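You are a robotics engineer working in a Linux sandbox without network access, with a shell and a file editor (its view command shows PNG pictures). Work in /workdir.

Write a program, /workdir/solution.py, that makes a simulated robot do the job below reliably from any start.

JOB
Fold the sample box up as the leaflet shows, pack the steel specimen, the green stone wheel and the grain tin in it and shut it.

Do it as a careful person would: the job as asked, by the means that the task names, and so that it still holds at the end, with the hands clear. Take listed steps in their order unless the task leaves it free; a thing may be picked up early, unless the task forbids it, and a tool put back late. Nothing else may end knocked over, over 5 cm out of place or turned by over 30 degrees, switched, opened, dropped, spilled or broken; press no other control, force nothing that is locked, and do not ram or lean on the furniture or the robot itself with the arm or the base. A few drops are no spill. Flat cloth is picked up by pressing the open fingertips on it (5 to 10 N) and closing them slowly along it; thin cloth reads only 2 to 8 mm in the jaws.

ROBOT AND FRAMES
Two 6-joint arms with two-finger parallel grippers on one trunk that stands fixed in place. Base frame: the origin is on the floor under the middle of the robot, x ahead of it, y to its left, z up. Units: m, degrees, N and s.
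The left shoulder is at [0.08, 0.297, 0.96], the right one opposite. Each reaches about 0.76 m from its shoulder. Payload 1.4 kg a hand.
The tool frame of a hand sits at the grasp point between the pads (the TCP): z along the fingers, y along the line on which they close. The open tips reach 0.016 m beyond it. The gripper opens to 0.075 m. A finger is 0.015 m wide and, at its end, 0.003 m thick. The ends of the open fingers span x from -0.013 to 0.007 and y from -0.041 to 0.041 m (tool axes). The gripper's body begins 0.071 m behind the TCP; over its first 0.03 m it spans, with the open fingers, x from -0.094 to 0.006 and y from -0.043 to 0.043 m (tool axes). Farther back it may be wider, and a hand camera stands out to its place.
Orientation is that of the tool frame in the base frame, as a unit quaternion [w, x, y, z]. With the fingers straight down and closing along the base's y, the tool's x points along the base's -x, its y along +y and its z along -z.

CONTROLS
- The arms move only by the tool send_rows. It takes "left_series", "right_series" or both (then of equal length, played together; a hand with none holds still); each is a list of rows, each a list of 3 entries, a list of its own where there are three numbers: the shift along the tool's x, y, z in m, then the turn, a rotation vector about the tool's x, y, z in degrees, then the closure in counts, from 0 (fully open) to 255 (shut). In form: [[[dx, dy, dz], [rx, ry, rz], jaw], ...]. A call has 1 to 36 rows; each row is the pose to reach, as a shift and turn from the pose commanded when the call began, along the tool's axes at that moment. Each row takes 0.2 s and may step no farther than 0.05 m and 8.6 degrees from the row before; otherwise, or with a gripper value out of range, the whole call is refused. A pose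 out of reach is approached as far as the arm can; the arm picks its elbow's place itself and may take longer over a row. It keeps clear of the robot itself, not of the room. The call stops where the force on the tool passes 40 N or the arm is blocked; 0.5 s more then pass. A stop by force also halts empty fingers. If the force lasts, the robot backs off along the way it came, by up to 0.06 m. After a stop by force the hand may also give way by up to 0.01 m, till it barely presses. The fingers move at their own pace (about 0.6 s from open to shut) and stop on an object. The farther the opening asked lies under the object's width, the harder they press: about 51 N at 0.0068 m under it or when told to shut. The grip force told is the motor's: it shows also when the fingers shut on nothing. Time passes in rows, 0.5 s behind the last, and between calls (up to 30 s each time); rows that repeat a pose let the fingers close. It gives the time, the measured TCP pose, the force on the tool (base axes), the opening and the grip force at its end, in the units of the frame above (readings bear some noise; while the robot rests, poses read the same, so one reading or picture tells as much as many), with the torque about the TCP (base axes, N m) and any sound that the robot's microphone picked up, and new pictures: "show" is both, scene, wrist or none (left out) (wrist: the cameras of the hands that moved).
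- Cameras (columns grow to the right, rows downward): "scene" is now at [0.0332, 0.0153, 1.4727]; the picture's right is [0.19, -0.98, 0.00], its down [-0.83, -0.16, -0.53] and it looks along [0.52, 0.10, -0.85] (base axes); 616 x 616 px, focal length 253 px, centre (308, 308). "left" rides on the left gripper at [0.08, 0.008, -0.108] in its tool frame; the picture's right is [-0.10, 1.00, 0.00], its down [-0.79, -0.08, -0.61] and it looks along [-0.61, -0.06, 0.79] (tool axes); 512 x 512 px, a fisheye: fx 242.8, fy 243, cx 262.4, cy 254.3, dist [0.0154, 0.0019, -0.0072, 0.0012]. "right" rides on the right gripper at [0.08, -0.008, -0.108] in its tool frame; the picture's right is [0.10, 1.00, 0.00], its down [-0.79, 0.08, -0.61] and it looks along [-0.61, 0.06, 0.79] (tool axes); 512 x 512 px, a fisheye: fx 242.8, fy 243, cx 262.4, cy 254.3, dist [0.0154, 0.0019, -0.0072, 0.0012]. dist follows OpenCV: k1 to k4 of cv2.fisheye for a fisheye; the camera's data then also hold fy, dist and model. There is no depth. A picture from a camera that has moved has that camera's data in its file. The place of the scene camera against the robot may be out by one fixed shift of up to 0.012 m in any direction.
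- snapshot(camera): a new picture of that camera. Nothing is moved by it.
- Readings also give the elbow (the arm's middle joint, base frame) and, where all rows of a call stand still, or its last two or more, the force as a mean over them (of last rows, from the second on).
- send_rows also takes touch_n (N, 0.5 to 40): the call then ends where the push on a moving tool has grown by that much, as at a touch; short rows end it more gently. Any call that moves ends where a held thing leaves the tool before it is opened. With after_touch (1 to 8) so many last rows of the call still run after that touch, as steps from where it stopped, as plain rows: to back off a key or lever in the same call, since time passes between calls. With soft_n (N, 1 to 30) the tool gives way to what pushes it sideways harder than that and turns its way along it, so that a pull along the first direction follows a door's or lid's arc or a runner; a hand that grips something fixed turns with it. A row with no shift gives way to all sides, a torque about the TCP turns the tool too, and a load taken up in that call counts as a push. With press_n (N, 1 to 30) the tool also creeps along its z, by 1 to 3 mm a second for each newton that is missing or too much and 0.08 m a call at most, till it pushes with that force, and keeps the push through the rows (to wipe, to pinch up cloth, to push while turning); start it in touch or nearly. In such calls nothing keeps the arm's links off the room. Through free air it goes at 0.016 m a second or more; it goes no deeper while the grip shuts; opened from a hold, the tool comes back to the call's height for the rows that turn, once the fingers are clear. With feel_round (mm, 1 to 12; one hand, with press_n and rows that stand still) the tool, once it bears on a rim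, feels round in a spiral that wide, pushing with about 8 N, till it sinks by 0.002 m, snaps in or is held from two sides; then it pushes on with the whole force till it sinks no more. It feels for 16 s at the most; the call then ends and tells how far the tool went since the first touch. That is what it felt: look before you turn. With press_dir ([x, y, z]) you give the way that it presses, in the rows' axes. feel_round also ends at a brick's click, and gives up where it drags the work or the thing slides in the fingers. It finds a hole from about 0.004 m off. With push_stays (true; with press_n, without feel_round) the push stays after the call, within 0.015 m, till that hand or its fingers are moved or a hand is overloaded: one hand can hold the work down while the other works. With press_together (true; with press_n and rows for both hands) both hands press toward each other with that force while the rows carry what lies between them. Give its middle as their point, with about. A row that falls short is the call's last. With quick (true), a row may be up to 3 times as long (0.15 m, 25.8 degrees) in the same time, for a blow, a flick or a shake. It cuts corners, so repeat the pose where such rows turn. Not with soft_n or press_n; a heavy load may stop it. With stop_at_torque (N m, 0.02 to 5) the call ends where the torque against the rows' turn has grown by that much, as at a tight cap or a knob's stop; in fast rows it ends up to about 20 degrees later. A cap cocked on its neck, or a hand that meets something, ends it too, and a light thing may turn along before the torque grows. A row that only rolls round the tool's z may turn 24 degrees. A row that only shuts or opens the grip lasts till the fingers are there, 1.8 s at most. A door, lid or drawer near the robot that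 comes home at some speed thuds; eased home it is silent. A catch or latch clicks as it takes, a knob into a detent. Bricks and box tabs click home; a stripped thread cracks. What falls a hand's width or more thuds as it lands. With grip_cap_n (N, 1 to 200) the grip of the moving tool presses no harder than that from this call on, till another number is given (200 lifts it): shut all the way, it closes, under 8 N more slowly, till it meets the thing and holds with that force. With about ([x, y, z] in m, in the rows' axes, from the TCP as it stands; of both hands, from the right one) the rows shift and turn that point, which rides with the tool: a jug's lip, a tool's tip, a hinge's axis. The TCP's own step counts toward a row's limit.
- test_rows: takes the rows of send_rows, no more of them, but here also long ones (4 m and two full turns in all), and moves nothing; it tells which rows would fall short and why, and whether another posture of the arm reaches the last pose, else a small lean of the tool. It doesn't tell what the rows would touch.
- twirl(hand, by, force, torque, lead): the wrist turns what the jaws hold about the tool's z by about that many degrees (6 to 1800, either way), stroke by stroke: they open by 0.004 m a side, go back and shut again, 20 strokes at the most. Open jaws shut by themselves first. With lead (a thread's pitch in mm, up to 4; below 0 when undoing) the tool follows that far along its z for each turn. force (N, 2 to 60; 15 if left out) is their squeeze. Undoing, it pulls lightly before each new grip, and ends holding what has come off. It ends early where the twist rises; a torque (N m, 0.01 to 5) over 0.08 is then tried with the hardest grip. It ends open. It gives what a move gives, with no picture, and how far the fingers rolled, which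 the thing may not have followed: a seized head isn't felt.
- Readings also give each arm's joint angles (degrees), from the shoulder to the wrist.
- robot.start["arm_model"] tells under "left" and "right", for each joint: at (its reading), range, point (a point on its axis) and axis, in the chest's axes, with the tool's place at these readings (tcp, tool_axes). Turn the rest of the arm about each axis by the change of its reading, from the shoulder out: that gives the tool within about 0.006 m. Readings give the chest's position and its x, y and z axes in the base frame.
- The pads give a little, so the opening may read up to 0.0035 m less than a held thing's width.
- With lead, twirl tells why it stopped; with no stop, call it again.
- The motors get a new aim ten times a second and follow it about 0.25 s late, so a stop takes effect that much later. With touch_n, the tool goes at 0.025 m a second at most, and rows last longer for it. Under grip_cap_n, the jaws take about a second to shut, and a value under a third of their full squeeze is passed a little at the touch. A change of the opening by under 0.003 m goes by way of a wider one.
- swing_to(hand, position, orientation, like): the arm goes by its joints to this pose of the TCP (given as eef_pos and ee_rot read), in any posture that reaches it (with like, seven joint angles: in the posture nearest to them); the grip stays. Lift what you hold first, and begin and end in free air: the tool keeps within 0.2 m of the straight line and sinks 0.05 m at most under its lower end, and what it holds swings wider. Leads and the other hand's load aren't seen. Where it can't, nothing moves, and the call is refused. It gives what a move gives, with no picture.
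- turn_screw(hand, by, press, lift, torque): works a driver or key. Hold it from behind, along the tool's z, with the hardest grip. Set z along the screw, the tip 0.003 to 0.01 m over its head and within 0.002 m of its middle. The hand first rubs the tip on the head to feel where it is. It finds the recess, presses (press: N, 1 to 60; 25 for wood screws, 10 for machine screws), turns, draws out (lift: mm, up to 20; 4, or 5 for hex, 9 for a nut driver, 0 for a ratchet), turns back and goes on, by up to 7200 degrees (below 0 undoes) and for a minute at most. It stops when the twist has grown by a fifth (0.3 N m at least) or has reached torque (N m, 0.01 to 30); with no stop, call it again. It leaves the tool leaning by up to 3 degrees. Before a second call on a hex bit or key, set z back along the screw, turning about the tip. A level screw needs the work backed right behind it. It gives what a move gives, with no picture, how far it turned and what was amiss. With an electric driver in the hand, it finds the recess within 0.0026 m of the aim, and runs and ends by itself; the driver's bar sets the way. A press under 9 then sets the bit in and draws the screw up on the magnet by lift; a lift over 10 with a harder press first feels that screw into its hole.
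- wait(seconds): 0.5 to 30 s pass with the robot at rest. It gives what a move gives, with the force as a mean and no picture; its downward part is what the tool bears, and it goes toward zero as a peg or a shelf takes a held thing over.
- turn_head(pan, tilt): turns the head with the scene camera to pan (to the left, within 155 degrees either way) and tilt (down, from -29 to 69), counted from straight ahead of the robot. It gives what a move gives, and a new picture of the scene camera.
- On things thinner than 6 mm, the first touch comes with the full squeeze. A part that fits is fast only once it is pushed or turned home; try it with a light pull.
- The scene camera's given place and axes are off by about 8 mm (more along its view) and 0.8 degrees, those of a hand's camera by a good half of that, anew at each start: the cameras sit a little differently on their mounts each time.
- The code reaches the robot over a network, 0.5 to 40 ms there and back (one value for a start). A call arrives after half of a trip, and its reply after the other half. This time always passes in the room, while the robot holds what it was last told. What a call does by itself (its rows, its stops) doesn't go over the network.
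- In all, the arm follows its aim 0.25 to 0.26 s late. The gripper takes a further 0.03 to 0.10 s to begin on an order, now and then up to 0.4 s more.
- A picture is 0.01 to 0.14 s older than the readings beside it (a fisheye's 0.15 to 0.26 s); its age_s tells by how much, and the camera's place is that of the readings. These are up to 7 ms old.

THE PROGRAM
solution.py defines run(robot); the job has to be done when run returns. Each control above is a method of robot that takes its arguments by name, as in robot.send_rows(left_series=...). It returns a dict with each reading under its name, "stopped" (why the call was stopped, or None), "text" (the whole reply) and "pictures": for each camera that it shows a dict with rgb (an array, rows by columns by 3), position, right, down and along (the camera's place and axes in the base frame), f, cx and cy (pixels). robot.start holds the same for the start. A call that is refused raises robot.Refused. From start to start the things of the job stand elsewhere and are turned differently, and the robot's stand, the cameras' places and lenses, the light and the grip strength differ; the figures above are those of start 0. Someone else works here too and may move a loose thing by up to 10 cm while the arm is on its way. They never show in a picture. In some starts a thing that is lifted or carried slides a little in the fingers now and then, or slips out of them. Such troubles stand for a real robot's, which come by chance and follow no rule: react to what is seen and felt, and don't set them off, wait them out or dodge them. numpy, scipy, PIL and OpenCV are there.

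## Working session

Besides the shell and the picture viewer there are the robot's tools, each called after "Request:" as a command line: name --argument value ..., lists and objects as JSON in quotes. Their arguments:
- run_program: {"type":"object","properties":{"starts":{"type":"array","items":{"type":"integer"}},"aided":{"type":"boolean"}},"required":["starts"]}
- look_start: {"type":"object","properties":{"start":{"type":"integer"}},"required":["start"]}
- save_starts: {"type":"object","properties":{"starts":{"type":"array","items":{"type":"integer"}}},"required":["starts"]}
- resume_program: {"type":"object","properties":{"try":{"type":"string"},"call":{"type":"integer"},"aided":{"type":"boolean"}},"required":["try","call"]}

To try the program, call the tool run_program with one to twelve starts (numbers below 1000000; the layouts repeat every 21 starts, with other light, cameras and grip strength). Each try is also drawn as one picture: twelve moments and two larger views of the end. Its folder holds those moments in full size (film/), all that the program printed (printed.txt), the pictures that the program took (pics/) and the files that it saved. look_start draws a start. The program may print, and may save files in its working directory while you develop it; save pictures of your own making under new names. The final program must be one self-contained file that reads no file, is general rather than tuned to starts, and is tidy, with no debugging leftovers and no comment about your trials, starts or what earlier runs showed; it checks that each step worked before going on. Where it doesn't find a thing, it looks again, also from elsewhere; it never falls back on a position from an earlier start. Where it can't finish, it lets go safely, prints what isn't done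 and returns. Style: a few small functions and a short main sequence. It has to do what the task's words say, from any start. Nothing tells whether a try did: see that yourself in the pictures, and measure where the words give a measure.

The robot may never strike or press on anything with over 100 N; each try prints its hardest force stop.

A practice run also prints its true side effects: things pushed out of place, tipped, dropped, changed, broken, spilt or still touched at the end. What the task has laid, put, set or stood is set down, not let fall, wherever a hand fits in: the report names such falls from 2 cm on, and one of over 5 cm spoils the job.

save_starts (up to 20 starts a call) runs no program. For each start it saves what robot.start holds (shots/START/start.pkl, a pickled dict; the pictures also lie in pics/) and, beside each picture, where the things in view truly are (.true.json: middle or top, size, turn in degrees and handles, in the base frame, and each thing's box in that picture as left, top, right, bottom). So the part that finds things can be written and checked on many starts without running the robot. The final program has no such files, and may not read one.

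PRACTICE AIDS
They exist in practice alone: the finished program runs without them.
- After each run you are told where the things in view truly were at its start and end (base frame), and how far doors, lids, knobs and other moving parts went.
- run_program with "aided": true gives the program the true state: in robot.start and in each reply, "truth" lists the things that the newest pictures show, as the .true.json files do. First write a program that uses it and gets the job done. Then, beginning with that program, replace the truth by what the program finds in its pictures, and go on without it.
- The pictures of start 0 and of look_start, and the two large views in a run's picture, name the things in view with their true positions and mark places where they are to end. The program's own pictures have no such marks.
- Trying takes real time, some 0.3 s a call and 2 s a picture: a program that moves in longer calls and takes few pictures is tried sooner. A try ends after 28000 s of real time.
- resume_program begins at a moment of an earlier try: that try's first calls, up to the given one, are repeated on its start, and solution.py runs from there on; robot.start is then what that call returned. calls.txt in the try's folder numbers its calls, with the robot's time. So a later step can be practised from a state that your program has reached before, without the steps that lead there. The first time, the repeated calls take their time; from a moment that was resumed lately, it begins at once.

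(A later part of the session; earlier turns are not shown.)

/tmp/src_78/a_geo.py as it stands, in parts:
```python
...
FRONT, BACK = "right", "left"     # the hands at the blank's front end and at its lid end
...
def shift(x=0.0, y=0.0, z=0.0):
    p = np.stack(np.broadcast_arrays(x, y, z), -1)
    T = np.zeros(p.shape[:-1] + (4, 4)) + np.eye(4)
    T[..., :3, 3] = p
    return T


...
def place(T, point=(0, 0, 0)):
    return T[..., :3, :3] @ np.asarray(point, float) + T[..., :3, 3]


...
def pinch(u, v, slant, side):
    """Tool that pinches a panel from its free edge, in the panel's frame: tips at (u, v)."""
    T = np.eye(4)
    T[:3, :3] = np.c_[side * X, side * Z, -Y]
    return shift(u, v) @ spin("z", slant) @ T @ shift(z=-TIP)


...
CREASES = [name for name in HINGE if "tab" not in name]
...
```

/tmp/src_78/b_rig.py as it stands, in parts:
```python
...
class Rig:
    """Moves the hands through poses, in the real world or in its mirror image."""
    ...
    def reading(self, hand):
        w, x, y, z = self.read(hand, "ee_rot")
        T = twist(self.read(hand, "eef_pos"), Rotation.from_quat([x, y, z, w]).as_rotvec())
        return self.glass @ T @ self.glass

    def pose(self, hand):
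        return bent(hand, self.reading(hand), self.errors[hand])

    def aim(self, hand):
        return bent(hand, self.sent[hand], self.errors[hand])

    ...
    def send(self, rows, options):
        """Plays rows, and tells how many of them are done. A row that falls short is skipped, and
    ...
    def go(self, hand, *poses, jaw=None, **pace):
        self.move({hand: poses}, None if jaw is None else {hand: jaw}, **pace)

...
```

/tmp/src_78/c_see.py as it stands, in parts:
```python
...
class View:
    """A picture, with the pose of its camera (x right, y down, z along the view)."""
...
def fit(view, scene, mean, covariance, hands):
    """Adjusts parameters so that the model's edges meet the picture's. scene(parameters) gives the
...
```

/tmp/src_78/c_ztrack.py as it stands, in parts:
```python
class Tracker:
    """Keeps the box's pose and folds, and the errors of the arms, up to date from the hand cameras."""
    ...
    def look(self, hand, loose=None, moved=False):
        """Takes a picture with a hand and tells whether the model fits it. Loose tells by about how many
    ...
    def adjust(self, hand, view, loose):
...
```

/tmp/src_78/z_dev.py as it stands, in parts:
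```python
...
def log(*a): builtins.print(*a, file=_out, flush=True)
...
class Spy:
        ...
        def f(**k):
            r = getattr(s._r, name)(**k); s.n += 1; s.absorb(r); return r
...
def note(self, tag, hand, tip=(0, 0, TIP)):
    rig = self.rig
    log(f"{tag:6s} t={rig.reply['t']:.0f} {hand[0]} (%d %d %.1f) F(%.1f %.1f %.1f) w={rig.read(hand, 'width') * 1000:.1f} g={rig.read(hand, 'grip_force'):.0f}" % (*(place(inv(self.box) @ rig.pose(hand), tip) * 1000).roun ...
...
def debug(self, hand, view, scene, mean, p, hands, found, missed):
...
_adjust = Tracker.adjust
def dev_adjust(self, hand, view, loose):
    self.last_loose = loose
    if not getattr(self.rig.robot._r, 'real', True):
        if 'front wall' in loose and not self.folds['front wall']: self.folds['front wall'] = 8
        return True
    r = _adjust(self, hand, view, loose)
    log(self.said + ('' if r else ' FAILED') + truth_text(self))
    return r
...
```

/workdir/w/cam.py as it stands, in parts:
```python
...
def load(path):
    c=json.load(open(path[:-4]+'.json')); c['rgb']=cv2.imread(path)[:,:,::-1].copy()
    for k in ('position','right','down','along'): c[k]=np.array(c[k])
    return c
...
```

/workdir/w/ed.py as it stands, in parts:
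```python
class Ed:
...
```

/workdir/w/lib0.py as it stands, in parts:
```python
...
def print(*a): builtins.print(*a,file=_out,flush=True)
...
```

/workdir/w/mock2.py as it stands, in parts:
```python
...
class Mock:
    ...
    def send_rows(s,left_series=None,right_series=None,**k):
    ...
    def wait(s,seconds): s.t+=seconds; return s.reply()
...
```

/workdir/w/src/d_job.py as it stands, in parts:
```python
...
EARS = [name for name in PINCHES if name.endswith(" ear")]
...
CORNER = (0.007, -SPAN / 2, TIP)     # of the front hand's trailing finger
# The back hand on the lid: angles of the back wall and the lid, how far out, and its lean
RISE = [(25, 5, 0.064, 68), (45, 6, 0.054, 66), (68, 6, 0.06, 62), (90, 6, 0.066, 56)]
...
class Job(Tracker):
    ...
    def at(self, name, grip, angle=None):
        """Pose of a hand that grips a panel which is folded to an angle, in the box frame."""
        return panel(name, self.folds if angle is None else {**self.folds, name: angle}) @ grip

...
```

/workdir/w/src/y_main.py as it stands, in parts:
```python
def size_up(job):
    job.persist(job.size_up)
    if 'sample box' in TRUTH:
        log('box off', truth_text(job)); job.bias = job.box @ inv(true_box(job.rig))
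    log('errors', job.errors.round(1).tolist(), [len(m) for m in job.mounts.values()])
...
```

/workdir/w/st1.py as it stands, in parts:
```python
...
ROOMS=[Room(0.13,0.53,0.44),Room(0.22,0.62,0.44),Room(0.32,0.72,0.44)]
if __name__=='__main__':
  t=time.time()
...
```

```bash
cd /workdir/w; python3 - <<'EOF'
import sys; sys.path.insert(0,'/workdir/w')
from ed import Ed
d=Ed('d_job.py')
d('''        for _ in range(2 if name in EARS else 0):
            lag = place(self.box @ self.at(name, grip, utmost)) - place(rig.pose(BACK))
            rig.go(BACK, shift(*np.clip(0.8 * lag[:2], -0.012, 0.012)) @ rig.aim(BACK), rest=1)
            self.note("lag", BACK)
        rig.wait(4 if name in EARS else 5)
''','''        rig.wait(5)
''')
EOF
./mk.sh; for s in 8; do python3 mock2.py $s >/dev/null 2>&1; sed -n '/==== near back/,/==== end /p' /tmp/out.txt | grep "station\|====\|pinch"; done
python3 - <<'EOF'
import sys; sys.path.insert(0,'/workdir/w')
from ed import Ed
d=Ed('d_job.py')
d('pinch(0.006, 0.035, 85, -1)','pinch(0.004, 0.039, 85, -1)')
d('pinch(-0.006, 0.035, -85, -1)','pinch(-0.003, 0.04, -85, -1)')
d('pinch(0.002, 0.033, -96, 1)','pinch(0.002, 0.036, -96, 1)')
d('pinch(-0.002, 0.033, 90, 1)','pinch(-0.002, 0.037, 90, 1)')
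EOF
./mk.sh; for s in 8; do python3 mock2.py $s >/dev/null 2>&1; sed -n '/==== near back/,/==== end /p' /tmp/out.txt | grep "station\|====\|pinch"; done; cat src/c_see.py src/c_zfind.py
```

```text
==== near back ear (call 94)
station [0.38 0.02] -7.0 slack 22.0
pinch  t=175 l (-76 102 20.2) F(0.4 -0.0 -0.4) w=8.0 g=0 box(-65 114) y25 z0 t0 
==== far back ear (call 106)
station [0.37 0.01] -8.0 slack 23.0
pinch  t=198 l (76 102 20.2) F(0.4 -0.0 -0.4) w=8.0 g=0 box(-64 127) y26 z0 t0 
==== near front ear (call 118)
station [ 0.37 -0.01] -10.0 slack 19.0
pinch  t=221 l (-76 -100 28.2) F(0.4 -0.0 -0.4) w=8.0 g=0 box(-74 150) y29 z0 t0 
==== far front ear (call 131)
station [0.34 0.08] -7.0 slack 19.0
pinch  t=242 l (66 -96 28.7) F(0.4 -0.0 -0.4) w=8.0 g=0 box(-16 73) y28 z0 t0 
==== end (call 143)
==== near back ear (call 94)
station [0.38 0.02] -7.0 slack 23.0
pinch  t=176 l (-75 106 22.2) F(0.4 -0.0 -0.4) w=8.0 g=0 box(-65 114) y25 z0 t0 
==== far back ear (call 106)
station [0.37 0.01] -8.0 slack 23.0
pinch  t=198 l (75 107 23.3) F(0.4 -0.0 -0.4) w=8.0 g=0 box(-64 127) y26 z0 t0 
==== near front ear (call 118)
station [ 0.37 -0.01] -10.0 slack 19.0
pinch  t=221 l (-76 -103 28.2) F(0.4 -0.0 -0.4) w=8.0 g=0 box(-74 150) y29 z0 t0 
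==== far front ear (call 131)
station [0.32 0.08] -0.0 slack 19.0
pinch  t=244 l (64 -100 28.7) F(0.4 -0.1 -0.4) w=8.0 g=0 box(1 74) y21 z0 t0 
==== end (call 143)


# ---------------------------------------------------------------- pictures

class View:
    """A picture, with the pose of its camera (x right, y down, z along the view)."""

    def __init__(self, shot):
        self.shot, self.pose = shot, np.eye(4)
        self.pose[:3] = np.c_[shot["right"], shot["down"], shot["along"], shot["position"]]
        self.rgb = cv2.GaussianBlur(shot["rgb"].astype(np.float32), (0, 0), 0.7)
        r, g, b = np.moveaxis(self.rgb, -1, 0) + 4
        self.card = np.clip(np.minimum(((r - b) / (r + b) - 0.06) / 0.08, (r / g - 0.95) / 0.08), 0, 1)
        self.card *= np.clip((r - 40) / 20, 0, 1)
        self.clear = (1 - self.card) * np.clip((g - 45) / 20, 0, 1)
        self.shade = np.log(r)

    def project(self, points):
        """Pixels of points that are given in the camera's frame."""
        s = self.shot
        radius = np.hypot(points[..., 0], points[..., 1]) + 1e-9
        angle = np.arctan2(radius, points[..., 2])
        if s.get("model") == "fisheye":
            spread = angle * np.polyval([*s["dist"][::-1], 1], np.minimum(angle, 1.4) ** 2)
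        else:
            spread = np.tan(np.minimum(angle, 1.4))
        return points[..., :2] * (spread / radius)[..., None] * (s["f"], s.get("fy", s["f"])) + (s["cx"], s["cy"])

    def sample(self, image, pixels):
        return cv2.remap(image, pixels.astype(np.float32), None, cv2.INTER_LINEAR)

    def at(self, image, points):
        """An image's values at points of the room; zero outside the picture."""
        return self.sample(image, self.project(apply(inv(self.pose), np.atleast_2d(points))).reshape(-1, points.shape[-2], 2)).reshape(points.shape[:-1]) \
            if points.ndim > 2 else np.concatenate([self.at(image, points[None, i:i + 30000])[0] for i in range(0, len(points), 30000)])


def outline_points(spacing=0.005):
    """Points along the outline of every panel: its number, place, outward normal, and whether on a hinge."""
    found = []
    for number, name in enumerate(PANELS):
        ring = np.array([(u, v, 0) for u, v in SHEET[name][3]]) / 1000
        for a, b in zip(ring, np.roll(ring, -1, 0)):
            count = int(norm(b - a) / spacing + 0.3)
            found += [(number, a + (b - a) * (i + 0.5) / count, np.cross(b - a, Z) / norm(b - a)) for i in range(count)]
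    return [np.array(column) for column in zip(*found)]


def first_hit(frames, points):
    """For rays from the origin through points: at what multiple of the point they first meet a panel."""
    nearest = np.full(len(points), np.inf)
    for name, F in zip(PANELS, frames):
        along = place(F) @ F[:3, 2] / (points @ F[:3, 2] + 1e-12)
        local = (points * along[:, None] - place(F)) @ F[:3, :2] * 1000
        ring = np.array(SHEET[name][3], float)
        sides, to_point = np.roll(ring, -1, 0) - ring, local[:, None] - ring
        inside = (sides[:, 0] * to_point[..., 1] >= sides[:, 1] * to_point[..., 0]).all(1)
        nearest = np.where(inside & (along > 0), np.minimum(nearest, along), nearest)
    return nearest


RIM_PANEL, RIM_POINT, RIM_NORMAL = outline_points()


def rim_points(folds, outside=0.0):
    return apply(all_panels(folds)[RIM_PANEL], (RIM_POINT + outside * RIM_NORMAL)[:, None])[:, 0]


def visible_edges(view, frames, hands):
    """The outline points that can be seen, for panel frames and the hands' balls in the camera's
    frame: their panels, places on these, pixels, normals in the picture, and which lie against card."""
    F = frames[RIM_PANEL]
    middle, out, face = (F[:, :3, :3] @ RIM_POINT[..., None])[..., 0] + place(F), \
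        (F[:, :3, :3] @ RIM_NORMAL[..., None])[..., 0], F[:, :3, 2]
    across = np.cross(np.cross(out, face), middle)
    across *= np.sign((across * out).sum(1))[:, None] / norm(across, axis=1)[:, None]
    lip = np.sign((across * face).sum(1))[:, None] * CARD / 2
    points, reach = middle + lip * face, norm(middle, axis=1)
    pixels = view.project(points)
    tangent = view.project(points + 1e-4 * np.cross(out, face)) - pixels
    normal = tangent[:, ::-1] * (1, -1) / (norm(tangent, axis=1)[:, None] + 1e-12)
    normal *= np.sign((normal * (view.project(points + 1e-4 * across) - pixels)).sum(1))[:, None]
    beyond = np.minimum(*(first_hit(frames, points + across * (k * reach[:, None])) for k in (0.006, 0.02)))
    centres, radii = hands
    ahead = np.clip(points @ centres.T / reach[:, None] ** 2, 0, 1)
    seen = (norm(ahead[..., None] * points[:, None] - centres, axis=-1) > radii).all(1)
    seen &= (first_hit(frames, middle) > 1 - 0.004 / reach) & (beyond > 1 + 0.008 / reach)
    seen &= (points[:, 2] > 0.42 * reach) & (abs(pixels - len(view.rgb) / 2) < len(view.rgb) / 2 - 6).all(1)
    return RIM_PANEL[seen], (RIM_POINT + lip * Z)[seen], pixels[seen], normal[seen], np.isfinite(beyond[seen])


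def edge_profiles(view, pixels, normal, on_card, steps):
    """How much the picture looks like the expected edge, at steps along the normals."""
    line = pixels[:, None] + steps[:, None] * normal[:, None]
    def at(image, *offsets):
        return np.mean([view.sample(image, line + offset * normal[:, None]) for offset in offsets], 0)
    inner = at(view.card, -1, -2.5)
    outer = inner * (1 - at(view.card, 1, 2)) * np.clip(2 * at(view.clear, 2.5, 4.5), 0, 1)
    step = np.clip((abs(at(view.shade, 1) - at(view.shade, -1)) - 0.03) / 0.12, 0, 1)
    profiles = np.where(on_card[:, None], 0.6 * step * inner * at(view.card, 3, 5), outer)
    return profiles ** 2


def fit(view, scene, mean, covariance, hands):
    """Adjusts parameters so that the model's edges meet the picture's. scene(parameters) gives the
    panels' frames in the camera's frame. Returns them, their covariance, and the share of each
    panel's edges that was found."""
    rng, state, prior = np.random.default_rng(0), mean.copy(), inv(covariance)
    for reach, starts in ((48, 40), (14, 8), (6, 1), (4, 1)):
        frames = scene(state)
        panels, points, pixels, normal, on_card = visible_edges(view, frames, hands)
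        if len(points) < 12:
            return mean, covariance, np.zeros((2, len(PANELS)))
        nudged = scene(state + 1e-5 * np.eye(len(state)))[:, panels]
        moved = view.project((nudged[..., :3, :3] @ points[..., None])[..., 0] + place(nudged))
        J = ((moved - pixels) * normal).sum(-1).T / 1e-5
        steps = np.arange(-reach, reach + 0.1, 1.0 if reach > 10 else 0.5)
        profiles = edge_profiles(view, pixels, normal, on_card, steps)
        guesses = rng.multivariate_normal(0 * mean, covariance * (reach / 48) ** 2, starts)
        guesses[0] = 0
        for width in np.geomspace(reach / 3, 1.2, 8):
            near = profiles * np.exp(-0.5 * ((steps - (guesses @ J.T)[..., None]) / width) ** 2)
            mass = near.sum(-1) * (steps[1] - steps[0])
            weight = mass / (mass + 0.4) / (3 + width) ** 2
            target = near @ steps / (near.sum(-1) + 1e-9)
            information = prior + J.T * weight[:, None] @ J
            guesses = np.linalg.solve(information, ((weight * target) @ J + prior @ (mean - state))[..., None])[..., 0]
        off = state + guesses - mean
        best = np.argmax((mass / (mass + 0.4)).sum(1) - ((off @ prior) * off).sum(1))
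        state = state + guesses[best]
    inner, outer = (pixels + (J @ guesses[best] + offset)[:, None] * normal for offset in (-3, 3))
    found = mass[best] > 0.2
    missed = (view.sample(view.clear, inner[None])[0] > 0.5) | (~on_card & (view.sample(view.card, outer[None])[0] > 0.5))
    return state, inv(information[best]), [np.bincount(panels, which, len(PANELS)) for which in (found, missed & ~found)]


def apex(view, guess):
    """Pixel of the dark fingertip near a guess."""
    patch = cv2.resize(cv2.getRectSubPix(view.rgb.max(-1), (61, 61), tuple(map(float, guess))), None, fx=4, fy=4)
    dark = (patch <= np.percentile(patch, (3, 55)).mean()).astype(np.uint8)
    _, labels, stats, _ = cv2.connectedComponentsWithStats(cv2.morphologyEx(dark, cv2.MORPH_OPEN, np.ones((7, 7))))
    rows, columns = np.nonzero(labels == 1 + np.argmax(np.r_[stats[1:, 4], 0]))
    return guess + (np.array([columns[rows < rows[0] + 8].mean(), rows[0]]) - 121.5) / 4 if len(rows) else guess + 99


def mount_error(view, tool):
    """How far a hand camera sits off its given place, told by the open fingertips; None if unclear."""
    tips = apply(inv(view.pose) @ tool, [(0.005, -0.04, TIP), (0.005, 0.04, TIP)])
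    seen = np.array([apex(view, guess) for guess in view.project(tips)])
    found = least_squares(lambda error: (view.project(tips - error / 1000) - seen).ravel(), np.zeros(3))
    return found.x / 1000 if abs(found.fun).max() < 1.2 and norm(found.x) < 20 else None


# ---------------------------------------------------------------- finding things

STEEL, WHEEL, TIN = "steel specimen", "green stone wheel", "grain tin"
SIZES = {STEEL: (0.055, 0.02, 0.02), WHEEL: (0.05, 0.05, 0.018), TIN: (0.048, 0.048, 0.019)}
MIDDLE = np.array([0.42, 0.0])        # of the stretch of table that the arms can reach


def ramp(value, low, high):
    return np.clip((value - low) / (high - low), 0, 1)


def grid(middle, reach, step):
    axes = [m + np.arange(-(r // s), r // s + 1) * s for m, r, s in zip(middle, reach, step)]
    return np.stack(np.meshgrid(*axes, indexing="ij"), -1)


def colours(view, around):
    """How much each pixel looks like the table, card and so on, judged against the table round a place."""
    image = np.log(view.rgb + 6)
    spots = grid((*around, TABLE), (0.2, 0.3, 0), (0.01, 0.01, 1)).reshape(-1, 3)
    samples = np.stack([view.at(channel, spots) for channel in np.moveaxis(image, -1, 0)], -1)
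    green = samples[(samples[:, 1] > samples[:, 0] + 0.08) & (samples[:, 1] > 3.9)]
    red, light, blue = np.moveaxis(image - (np.median(green, 0) if len(green) else 0), -1, 0)
    red, blue, lit = red - light, blue - light, ramp(light, -1.1, -0.8)
    contrast = abs(light - median_filter(light[::2, ::2], 11).repeat(2, 0).repeat(2, 1)[:len(light), :len(light)])
    maps = {"table": lit * ramp(np.hypot(red, blue), 0.17, 0.1) * ramp(light, 0.45, 0.3),
            "card": lit * ramp(red - blue, 0.35, 0.5) * ramp(red, 0.15, 0.3),
            "blue": ramp(blue, 0.2, 0.35) * ramp(blue - red, 0.05, 0.25),
            "green": ramp(red + blue, -0.08, -0.2) * ramp(red, 0, -0.06)}
    maps["ground"] = np.maximum(maps["table"], maps["card"])
    maps["dull"] = 1 - np.max([maps["table"] * ramp(contrast, 0.25, 0.12), maps["card"], maps["blue"], maps["green"]], 0)
    maps["grey"], maps["pale"] = maps["dull"] * lit, maps["dull"] * ramp(light, -0.2, 0.05)
    return maps


def search(score, guesses, step):
    """The pose on the table that scores best, starting from a grid of (x, y, yaw), and its score."""
    rng, guesses = np.random.default_rng(0), guesses.reshape(-1, 3)
    for spread in np.geomspace(1, 0.05, 6):
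        scores = np.concatenate([score(on_table(*part.T)) for part in np.array_split(guesses, len(guesses) // 2000 + 1)])
        best = guesses[np.argsort(-scores)[:40]]
        guesses = np.r_[best, np.repeat(best, 15, 0) + rng.normal(0, spread / 2, (15 * len(best), 3)) * step]
    return on_table(*best[0]), scores.max()


def find_box(view, folds, around, reach, yaw=0, turn=180):
    """Pose at which the box covers card and no bare table."""
    maps = colours(view, around)
    evidence, step = maps["card"] - maps["table"], (0.016, 0.016, 8)
    inside, outside = rim_points(folds, -0.004)[::3], rim_points(folds, 0.008)[::3]
    eye = place(inv(on_table(*around, yaw)) @ view.pose)
    free = np.isinf(first_hit(shift(*-eye) @ all_panels(folds), outside - eye))
    points = np.r_[inside[free], inside[~free][::3], outside[free]]
    signs = np.where(np.arange(len(points)) < len(points) - free.sum(), 1, -1)
    return search(lambda poses: (view.at(evidence, apply(poses, points)) * signs).mean(-1),
                  grid((*around, yaw), (*reach, turn), step), step)


def contour(name):
    """Points round the foot of one of the goods, and their outward normals."""
    length, width, _ = SIZES[name]
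    if name != STEEL:
        normals = place(spin("z", np.arange(0, 360, 30)), X)
        return normals * width / 2, normals
    half = [((x, width / 2, 0), Y) for x in (-0.021, -0.007, 0.007, 0.021)] + [((length / 2, y, 0), X) for y in (-0.005, 0, 0.005)]
    return np.swapaxes(np.r_[half, np.negative(half)], 0, 1)


def find_good(view, name, around, reach):
    """Likeliest pose of one of the goods, and how well it fits there."""
    maps, (points, normals), height = colours(view, around), contour(name), SIZES[name][2]

    def share(key, poses, *sets):
        return view.at(maps[key], apply(poses, np.concatenate(sets, -2))).mean(-1)

    def score(poses):
        hidden = (place(inv(poses), place(view.pose)) @ normals.T < 0)[..., None]
        silhouette, top = points + hidden * height * Z, points + height * Z
        beside = share("ground", poses, silhouette + 0.002 * normals, silhouette + 0.007 * normals)
        if name == STEEL:
            return beside * share("dull", poses, silhouette - 0.0015 * normals) * share("grey", poses, top - 0.005 * normals)
        if name == TIN:
            return beside * share("blue", poses, top - 0.002 * normals, top - 0.007 * normals)
        return share("pale", poses, top - 0.012 * normals, top - 0.016 * normals) * share("green", poses, top - 0.003 * normals, top - 0.007 * normals)

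    step = (0.006, 0.006, 20)
    guesses = grid((*around, 0), (*reach, 80 * (name == STEEL)), step).reshape(-1, 3)
    middle = np.c_[guesses[:, :2], np.full(len(guesses), TABLE + height)]
    likely = view.at(cv2.blur(maps[{STEEL: "grey", WHEEL: "pale", TIN: "blue"}[name]], (5, 5)), middle) > 0.2
    return search(score, guesses[likely], step) if likely.any() else (None, 0)


def find_leaflet(view, maps):
    """Frame at the middle of the leaflet's foot, with x toward its back."""
    def edges(inset):
        foot = [(0, y, inset) for y in np.linspace(-0.19, 0.19, 15)]
        return apply(spin("y", 22), foot + [(0, s * (0.21 - inset), z) for s in (-1, 1) for z in np.arange(0.01, 0.1, 0.02)])

    step = (0.012, 0.02, 6)
    return search(lambda poses: view.at(maps["pale"], apply(poses, np.r_[edges(0.004), edges(0.012)])).mean(-1)
                  * view.at(maps["ground"], apply(poses, np.r_[edges(-0.004), edges(-0.012)])).mean(-1),
                  grid((0.65, 0, 0), (0.25, 0.4, 30), step), step)


def table_limits(view, maps):
    """x of the table's near edge, as far as it shows, and y of its two ends."""
    spots = grid((0.35, 0, TABLE), (0.25, 0.8, 0), (0.005, 0.005, 1))[:, :, 0]
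    rows = view.at(maps["ground"], spots)[:, abs(spots[0, :, 1]) < 0.4].mean(1) > 0.5
    columns = view.at(maps["table"], spots)[rows].mean(0) > 0.25
    columns = cv2.morphologyEx(columns.astype(np.uint8), cv2.MORPH_OPEN, np.ones((25, 1))).ravel() > 0
    return spots[np.argmax(rows), 0, 0], spots[0, columns, 1].min(initial=0), spots[0, columns, 1].max(initial=0)


class Room:
    """The table's limits, the leaflet, and the goods that lie about."""

    def __init__(self, view):
        maps = colours(view, MIDDLE)
        self.edge, self.right, self.left = table_limits(view, maps)
        self.leaflet, found = find_leaflet(view, maps)
        log("room", self.edge, self.right, self.left, place(self.leaflet), yaw_of(self.leaflet), found)
        self.goods = {}

    def to_leaflet(self, points):
        x, y, z = np.moveaxis(apply(inv(self.leaflet), points), -1, 0)
        return np.max([0.33 * z - 0.94 * x, abs(y) - 0.215, z - 0.27], 0)

    def to_things(self, points, but=None):
        gaps = [np.maximum(norm((points - place(pose))[..., :2], axis=-1) - 0.028, points[..., 2] - TABLE - 0.012)
                for name, pose in self.goods.items() if name != but]
        return np.min([self.to_leaflet(points), *gaps], 0)

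    def to_brink(self, points):
        return np.min([points[..., 0] - self.edge, points[..., 1] - self.right, self.left - points[..., 1]], 0)
```

```bash
cd /workdir/w; cat S.py | head -20; python3 - <<'EOF'
import sys; sys.path.insert(0,'/workdir/w')
from ed import Ed
d=Ed('c_ztrack.py')
d('''    def look(self, hand, loose=None, moved=False):
        """Takes a picture with a hand and tells whether the model fits it. Loose tells by about how many
        degrees creases may be off; a box that may have been moved is searched for if it does not fit."""
        view = self.view(hand)
        if self.adjust(hand, view, loose or {}):
''','''    def look(self, hand, loose=None, moved=False, rivals=()):
        """Takes a picture with a hand and tells whether the model fits it. Loose tells by about how many
        degrees creases may be off, and rivals are quite other folds that the box may have.
        A box that may have been moved is searched for if it does not fit."""
        view = self.view(hand)
        if self.adjust(hand, view, loose or {}, rivals):
''')
d('''                return self.adjust(hand, view, loose or {})
''','''                return self.adjust(hand, view, loose or {}, rivals)
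''')
d('''    def adjust(self, hand, view, loose):''','''    def adjust(self, hand, view, loose, rivals):''')
d('''        folds = np.array([self.folds[name] for name in CREASES])
''','')
d('''        mean = np.r_[self.errors.ravel(), np.zeros(12), folds]
''','''        means = [np.r_[self.errors.ravel(), np.zeros(12), [{**self.folds, **rival}[name] for name in CREASES]]
                 for rival in ({}, *rivals)]
''')
d('''        p, covariance, (found, missed) = fit(view, scene, mean, block_diag(self.doubt, np.diag(spread) ** 2), hands)
        self.debug(hand, view, scene, mean, p, hands, found, missed)
''','''        fits = [fit(view, scene, mean, block_diag(self.doubt, np.diag(spread) ** 2), hands) for mean in means]
        if rivals: log("rivals", [(f[2][0].sum(), f[2][1].sum()) for f in fits])
        p, covariance, (found, missed) = max(fits, key=lambda result: (result[2][0] - 2 * result[2][1]).sum())
        self.debug(hand, view, scene, means[0], p, hands, found, missed)
''')
d=Ed('z_dev.py')
d('def dev_adjust(self, hand, view, loose):','def dev_adjust(self, hand, view, loose, rivals):')
d('r = _adjust(self, hand, view, loose)','r = _adjust(self, hand, view, loose, rivals)')
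EOF
./mk.sh; grep -h "^look" /workdir/runs/076_start3/out.txt | tail -14 | cut -c1-160; grep -h "^look" /workdir/runs/079_start3/out.txt | tail -3 | cut -c1-160; ls /workdir/w/*.py
```

```text
import os,pickle,glob,time
src=''.join(open('/workdir/w/src/'+f).read() for f in sorted(os.listdir('/workdir/w/src')) if f[0] in 'abcd' and f.endswith('.py'))
log=print
exec(compile(src,'src','exec'))
np.set_printoptions(suppress=True,precision=2,linewidth=200)
from PIL import Image
def frames_of(folds): return np.stack(np.broadcast_arrays(*[panel(n,folds) for n in PANELS]),-3)
def draw(view,frames,hands,img=None,col=(255,0,0),col2=(0,0,255)):
    img=view.shot['rgb'].copy() if img is None else img
    _,_,px,nr,oc=visible_edges(view,frames,hands)
    for p,o in zip(px,oc): cv2.circle(img,(int(p[0]*8+.5),int(p[1]*8+.5)),7,col2 if o else col,-1,cv2.LINE_AA,3)
    return img
look406 r 269/103 d(1 -25 0|0 0 -1) F:85/89 B:49/10 lid:52/48 Eb:89/80 w:93/87 box(1 5) y0 z0 t0 
look415 r 98/105 d(-1 0 0|0 0 0) F:85/89 B:88/21 lid:66/87 flap:62/64 Eb:90/81 s:93/89 eb:90/84 w:93/84 FAILED box(5 -113) y0 z0 t0 
look425 r 150/117 d(3 4 0|-0 0 1) B:88/11 lid:91/48 flap:86/64 Eb:90/80 eb:90/84 w:89/84 FAILED box(4 -151) y-1 z0 t0 B=11 lid=48 
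look425 r 86/158 d(-2 1 0|0 0 0) F:85/89 B:88/11 lid:92/48 flap:86/64 Eb:90/80 eb:90/84 w:89/84 FAILED box(0 -256) y-1 z0 t0 
look433 r 239/88 d(-5 -3 0|0 0 1) F:85/89 B:48/11 lid:53/48 Eb:90/80 eb:90/84 w:91/84 box(6 4) y0 z0 t0 
look435 r 293/56 d(0 4 0|0 0 -0) F:85/89 B:48/11 Eb:90/80 eb:90/84 w:92/84 box(6 0) y0 z0 t0 
look443 r 247/109 d(-2 -5 0|0 0 -0) F:85/89 B:48/10 lid:53/48 Eb:89/80 eb:90/84 w:93/84 FAILED box(1 0) y0 z0 t0 I=93 
look443 r 249/109 d(1 -24 0|0 0 -1) F:84/89 B:48/10 lid:53/48 Eb:89/80 eb:90/84 w:93/84 FAILED box(4 -20) y0 z0 t0 
look444 r 249/108 d(1 -24 0|0 0 -1) F:84/89 B:48/10 lid:53/48 Eb:89/80 eb:90/84 w:93/84 FAILED box(4 -20) y0 z0 t0 
look444 r 248/108 d(0 -24 0|0 0 -1) F:84/89 B:48/10 lid:53/48 Eb:89/80 eb:90/84 w:93/84 FAILED box(4 -19) y-1 z0 t0 
look449 r 298/108 d(-2 -5 0|0 0 2) F:85/89 B:48/10 lid:52/48 Eb:89/80 eb:89/84 w:93/84 box(4 4) y0 z0 t0 
look458 r 81/144 d(0 0 0|-0 -0 -0) F:85/89 B:90/25 lid:72/84 flap:62/64 Eb:90/85 eb:90/84 w:93/83 FAILED box(6 -107) y0 z0 t0 
look468 r 141/113 d(3 3 0|-0 -0 0) B:88/11 lid:93/48 flap:86/64 Eb:90/80 eb:90/84 w:89/83 FAILED box(5 -152) y-2 z0 t0 B=11 lid=48 
look468 r 95/164 d(-1 0 0|-0 0 0) F:85/89 B:88/11 lid:92/48 flap:86/64 Eb:90/80 eb:90/84 w:88/83 FAILED box(2 -253) y-2 z0 t0 
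look327 r 312/3 d(-1 2 0|0 0 -0) B:39/39 lid:5/0 box(-2 0) y-1 z0 t0 
look336 r 207/11 d(-1 1 0|0 0 0) B:88/90 lid:66/63 flap:64/64 Eb:90/85 box(-1 -1) y-1 z0 t0 
look346 r 263/5 d(-1 4 0|0 0 -0) B:88/85 lid:93/94 Eb:90/85 box(-1 -2) y0 z0 t0 
/workdir/w/S.py
/workdir/w/cam.py
/workdir/w/e1.py
/workdir/w/e10.py
/workdir/w/e11.py
/workdir/w/e12.py
/workdir/w/e13.py
/workdir/w/e14.py
/workdir/w/e15.py
/workdir/w/e2.py
/workdir/w/e3.py
/workdir/w/e4.py
/workdir/w/e5.py
/workdir/w/e6.py
/workdir/w/e7.py
/workdir/w/e8.py
/workdir/w/e9.py
/workdir/w/ed.py
/workdir/w/kin.py
/workdir/w/lib0.py
/workdir/w/lib1.py
/workdir/w/mock.py
/workdir/w/mock2.py
/workdir/w/mont.py
/workdir/w/opt.py
/workdir/w/opt2.py
/workdir/w/opt3.py
/workdir/w/p2.py
/workdir/w/p3.py
/workdir/w/p4.py
/workdir/w/plan.py
/workdir/w/q1.py
/workdir/w/q2.py
/workdir/w/r1.py
/workdir/w/st1.py
/workdir/w/st2.py
/workdir/w/st3.py
/workdir/w/t1.py
/workdir/w/tab.py
/workdir/w/truth.py
/workdir/w/v1.py
/workdir/w/v2.py
/workdir/w/v3.py
/workdir/w/v4.py
/workdir/w/v5.py
/workdir/w/v6.py
/workdir/w/v7.py
/workdir/w/v8.py
/workdir/w/v9.py
```

```bash
cd /workdir/w; cat > rv.py <<'EOF'
from S import *
import sys
def replay(path, base, loose, rivals):
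    d = pickle.load(open(path,'rb'))
    rig = Rig.__new__(Rig); rig.__dict__.update(d['rig'])
    t = Tracker.__new__(Tracker); t.__dict__.update(d['job']); t.rig = rig
    view = View(d['shot']); hand = d['hand']
    error = np.median(t.mounts[hand] or [np.zeros(3)], 0)
    view.pose = rig.pose(hand) @ inv(rig.reading(hand)) @ view.pose @ shift(*error)
    t.folds.update(base); t.debug = lambda *a: None
    ok = t.adjust(hand, view, loose, rivals)
    tr = {k: round(d['truth']['sample box ' + k]['now']) for k in ('back wall','lid')}
    print(path[-30:], ok, {k: round(t.folds[k]) for k in ('back wall','lid')}, tr)
if __name__ == '__main__':
    R='/workdir/runs/'
    for p in ('076_start3/look_276.pkl','079_start3/look_280.pkl','076_start12/look_240.pkl'):
        replay(R+p, {}, {"back wall": 8, "lid": 8}, [{"back wall": 11, "lid": 41}])
    for p in ('076_start3/look_425.pkl','079_start3/look_346.pkl'):
        replay(R+p, {}, {"back wall": 5, "lid": 6}, [{"back wall": 11, "lid": 48, "flap": 62},{"back wall": 52, "lid": 50, "flap": 62}])
EOF
python3 rv.py
```

```text
rivals [(np.float64(278.0), np.float64(26.0)), (np.float64(310.0), np.float64(4.0))]
r/runs/076_start3/look_276.pkl True {'back wall': 12, 'lid': 43} {'back wall': 11, 'lid': 40}
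rivals [(np.float64(297.0), np.float64(7.0)), (np.float64(286.0), np.float64(24.0))]
r/runs/079_start3/look_280.pkl True {'back wall': 39, 'lid': 4} {'back wall': 39, 'lid': 0}
rivals [(np.float64(396.0), np.float64(9.0)), (np.float64(380.0), np.float64(30.0))]
/runs/076_start12/look_240.pkl True {'back wall': 37, 'lid': 3} {'back wall': 38, 'lid': 1}
rivals [(np.float64(87.0), np.float64(158.0)), (np.float64(106.0), np.float64(189.0)), (np.float64(108.0), np.float64(179.0))]
r/runs/076_start3/look_425.pkl False {'back wall': 88, 'lid': 92} {'back wall': 11, 'lid': 48}
rivals [(np.float64(279.0), np.float64(5.0)), (np.float64(215.0), np.float64(122.0)), (np.float64(209.0), np.float64(116.0))]
r/runs/079_start3/look_346.pkl True {'back wall': 89, 'lid': 93} {'back wall': 85, 'lid': 94}
```

```bash
cd /workdir/w; python3 - <<'EOF'
import sys; sys.path.insert(0,'/workdir/w')
from ed import Ed
d=Ed('d_job.py')
d('''self.look(FRONT, {"back wall": 12, "lid": 12})''','''self.look(FRONT, {"back wall": 8, "lid": 8}, rivals=[{"back wall": 11, "lid": 41}])''')
d('''        if self.look(FRONT, {"back wall": 3, "lid": 6}, moved=True) and self.folds["back wall"] + self.folds["lid"] > 172:
            return
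        self.folds.update({"back wall": 52, "lid": 50, "flap": 62})
''','''        sprung = {"back wall": 52, "lid": 50, "flap": 62}
        if not self.look(FRONT, {"back wall": 5, "lid": 6}, moved=True, rivals=[sprung]):
            self.folds.update(sprung)
        if self.folds["back wall"] + self.folds["lid"] > 172:
            return
''')
d=Ed('b_rig.py')
d(', rest=0, **options):',', rest=0):')
d('for hand, found in rows.items()}, options)','for hand, found in rows.items()})')
d('def send(self, rows, options):','def send(self, rows):')
d('send_rows(**series, **options)','send_rows(**series)')
EOF
./mk.sh; python3 mock2.py 8 2>&1 | tail -1
cat > sum.sh <<'EOF'
#!/bin/bash
# sum.sh RUN: key lines of every start of a batch
for d in /workdir/runs/$1_*; do f=$d/out.txt
echo "## $(basename $d) last: $(grep '====' $f | tail -1 | cut -c6-) | ears $(grep '^stop' $f | grep -o ' [Ee][bf]=1[0-9][0-9]' | tr -d '\n') | rolls $(grep -c '^roll' $f) rocks $(grep -c '^rock' $f) | $(tail -1 $f | cut -c1-14)"
grep -h "RETRY\|TROUBLE\|FAILED\|Traceback\|refind\|thud" $f | cut -c1-150 | head -${2:-6}; done
EOF
chmod +x sum.sh
```

```text
mock time 501 calls 291
```

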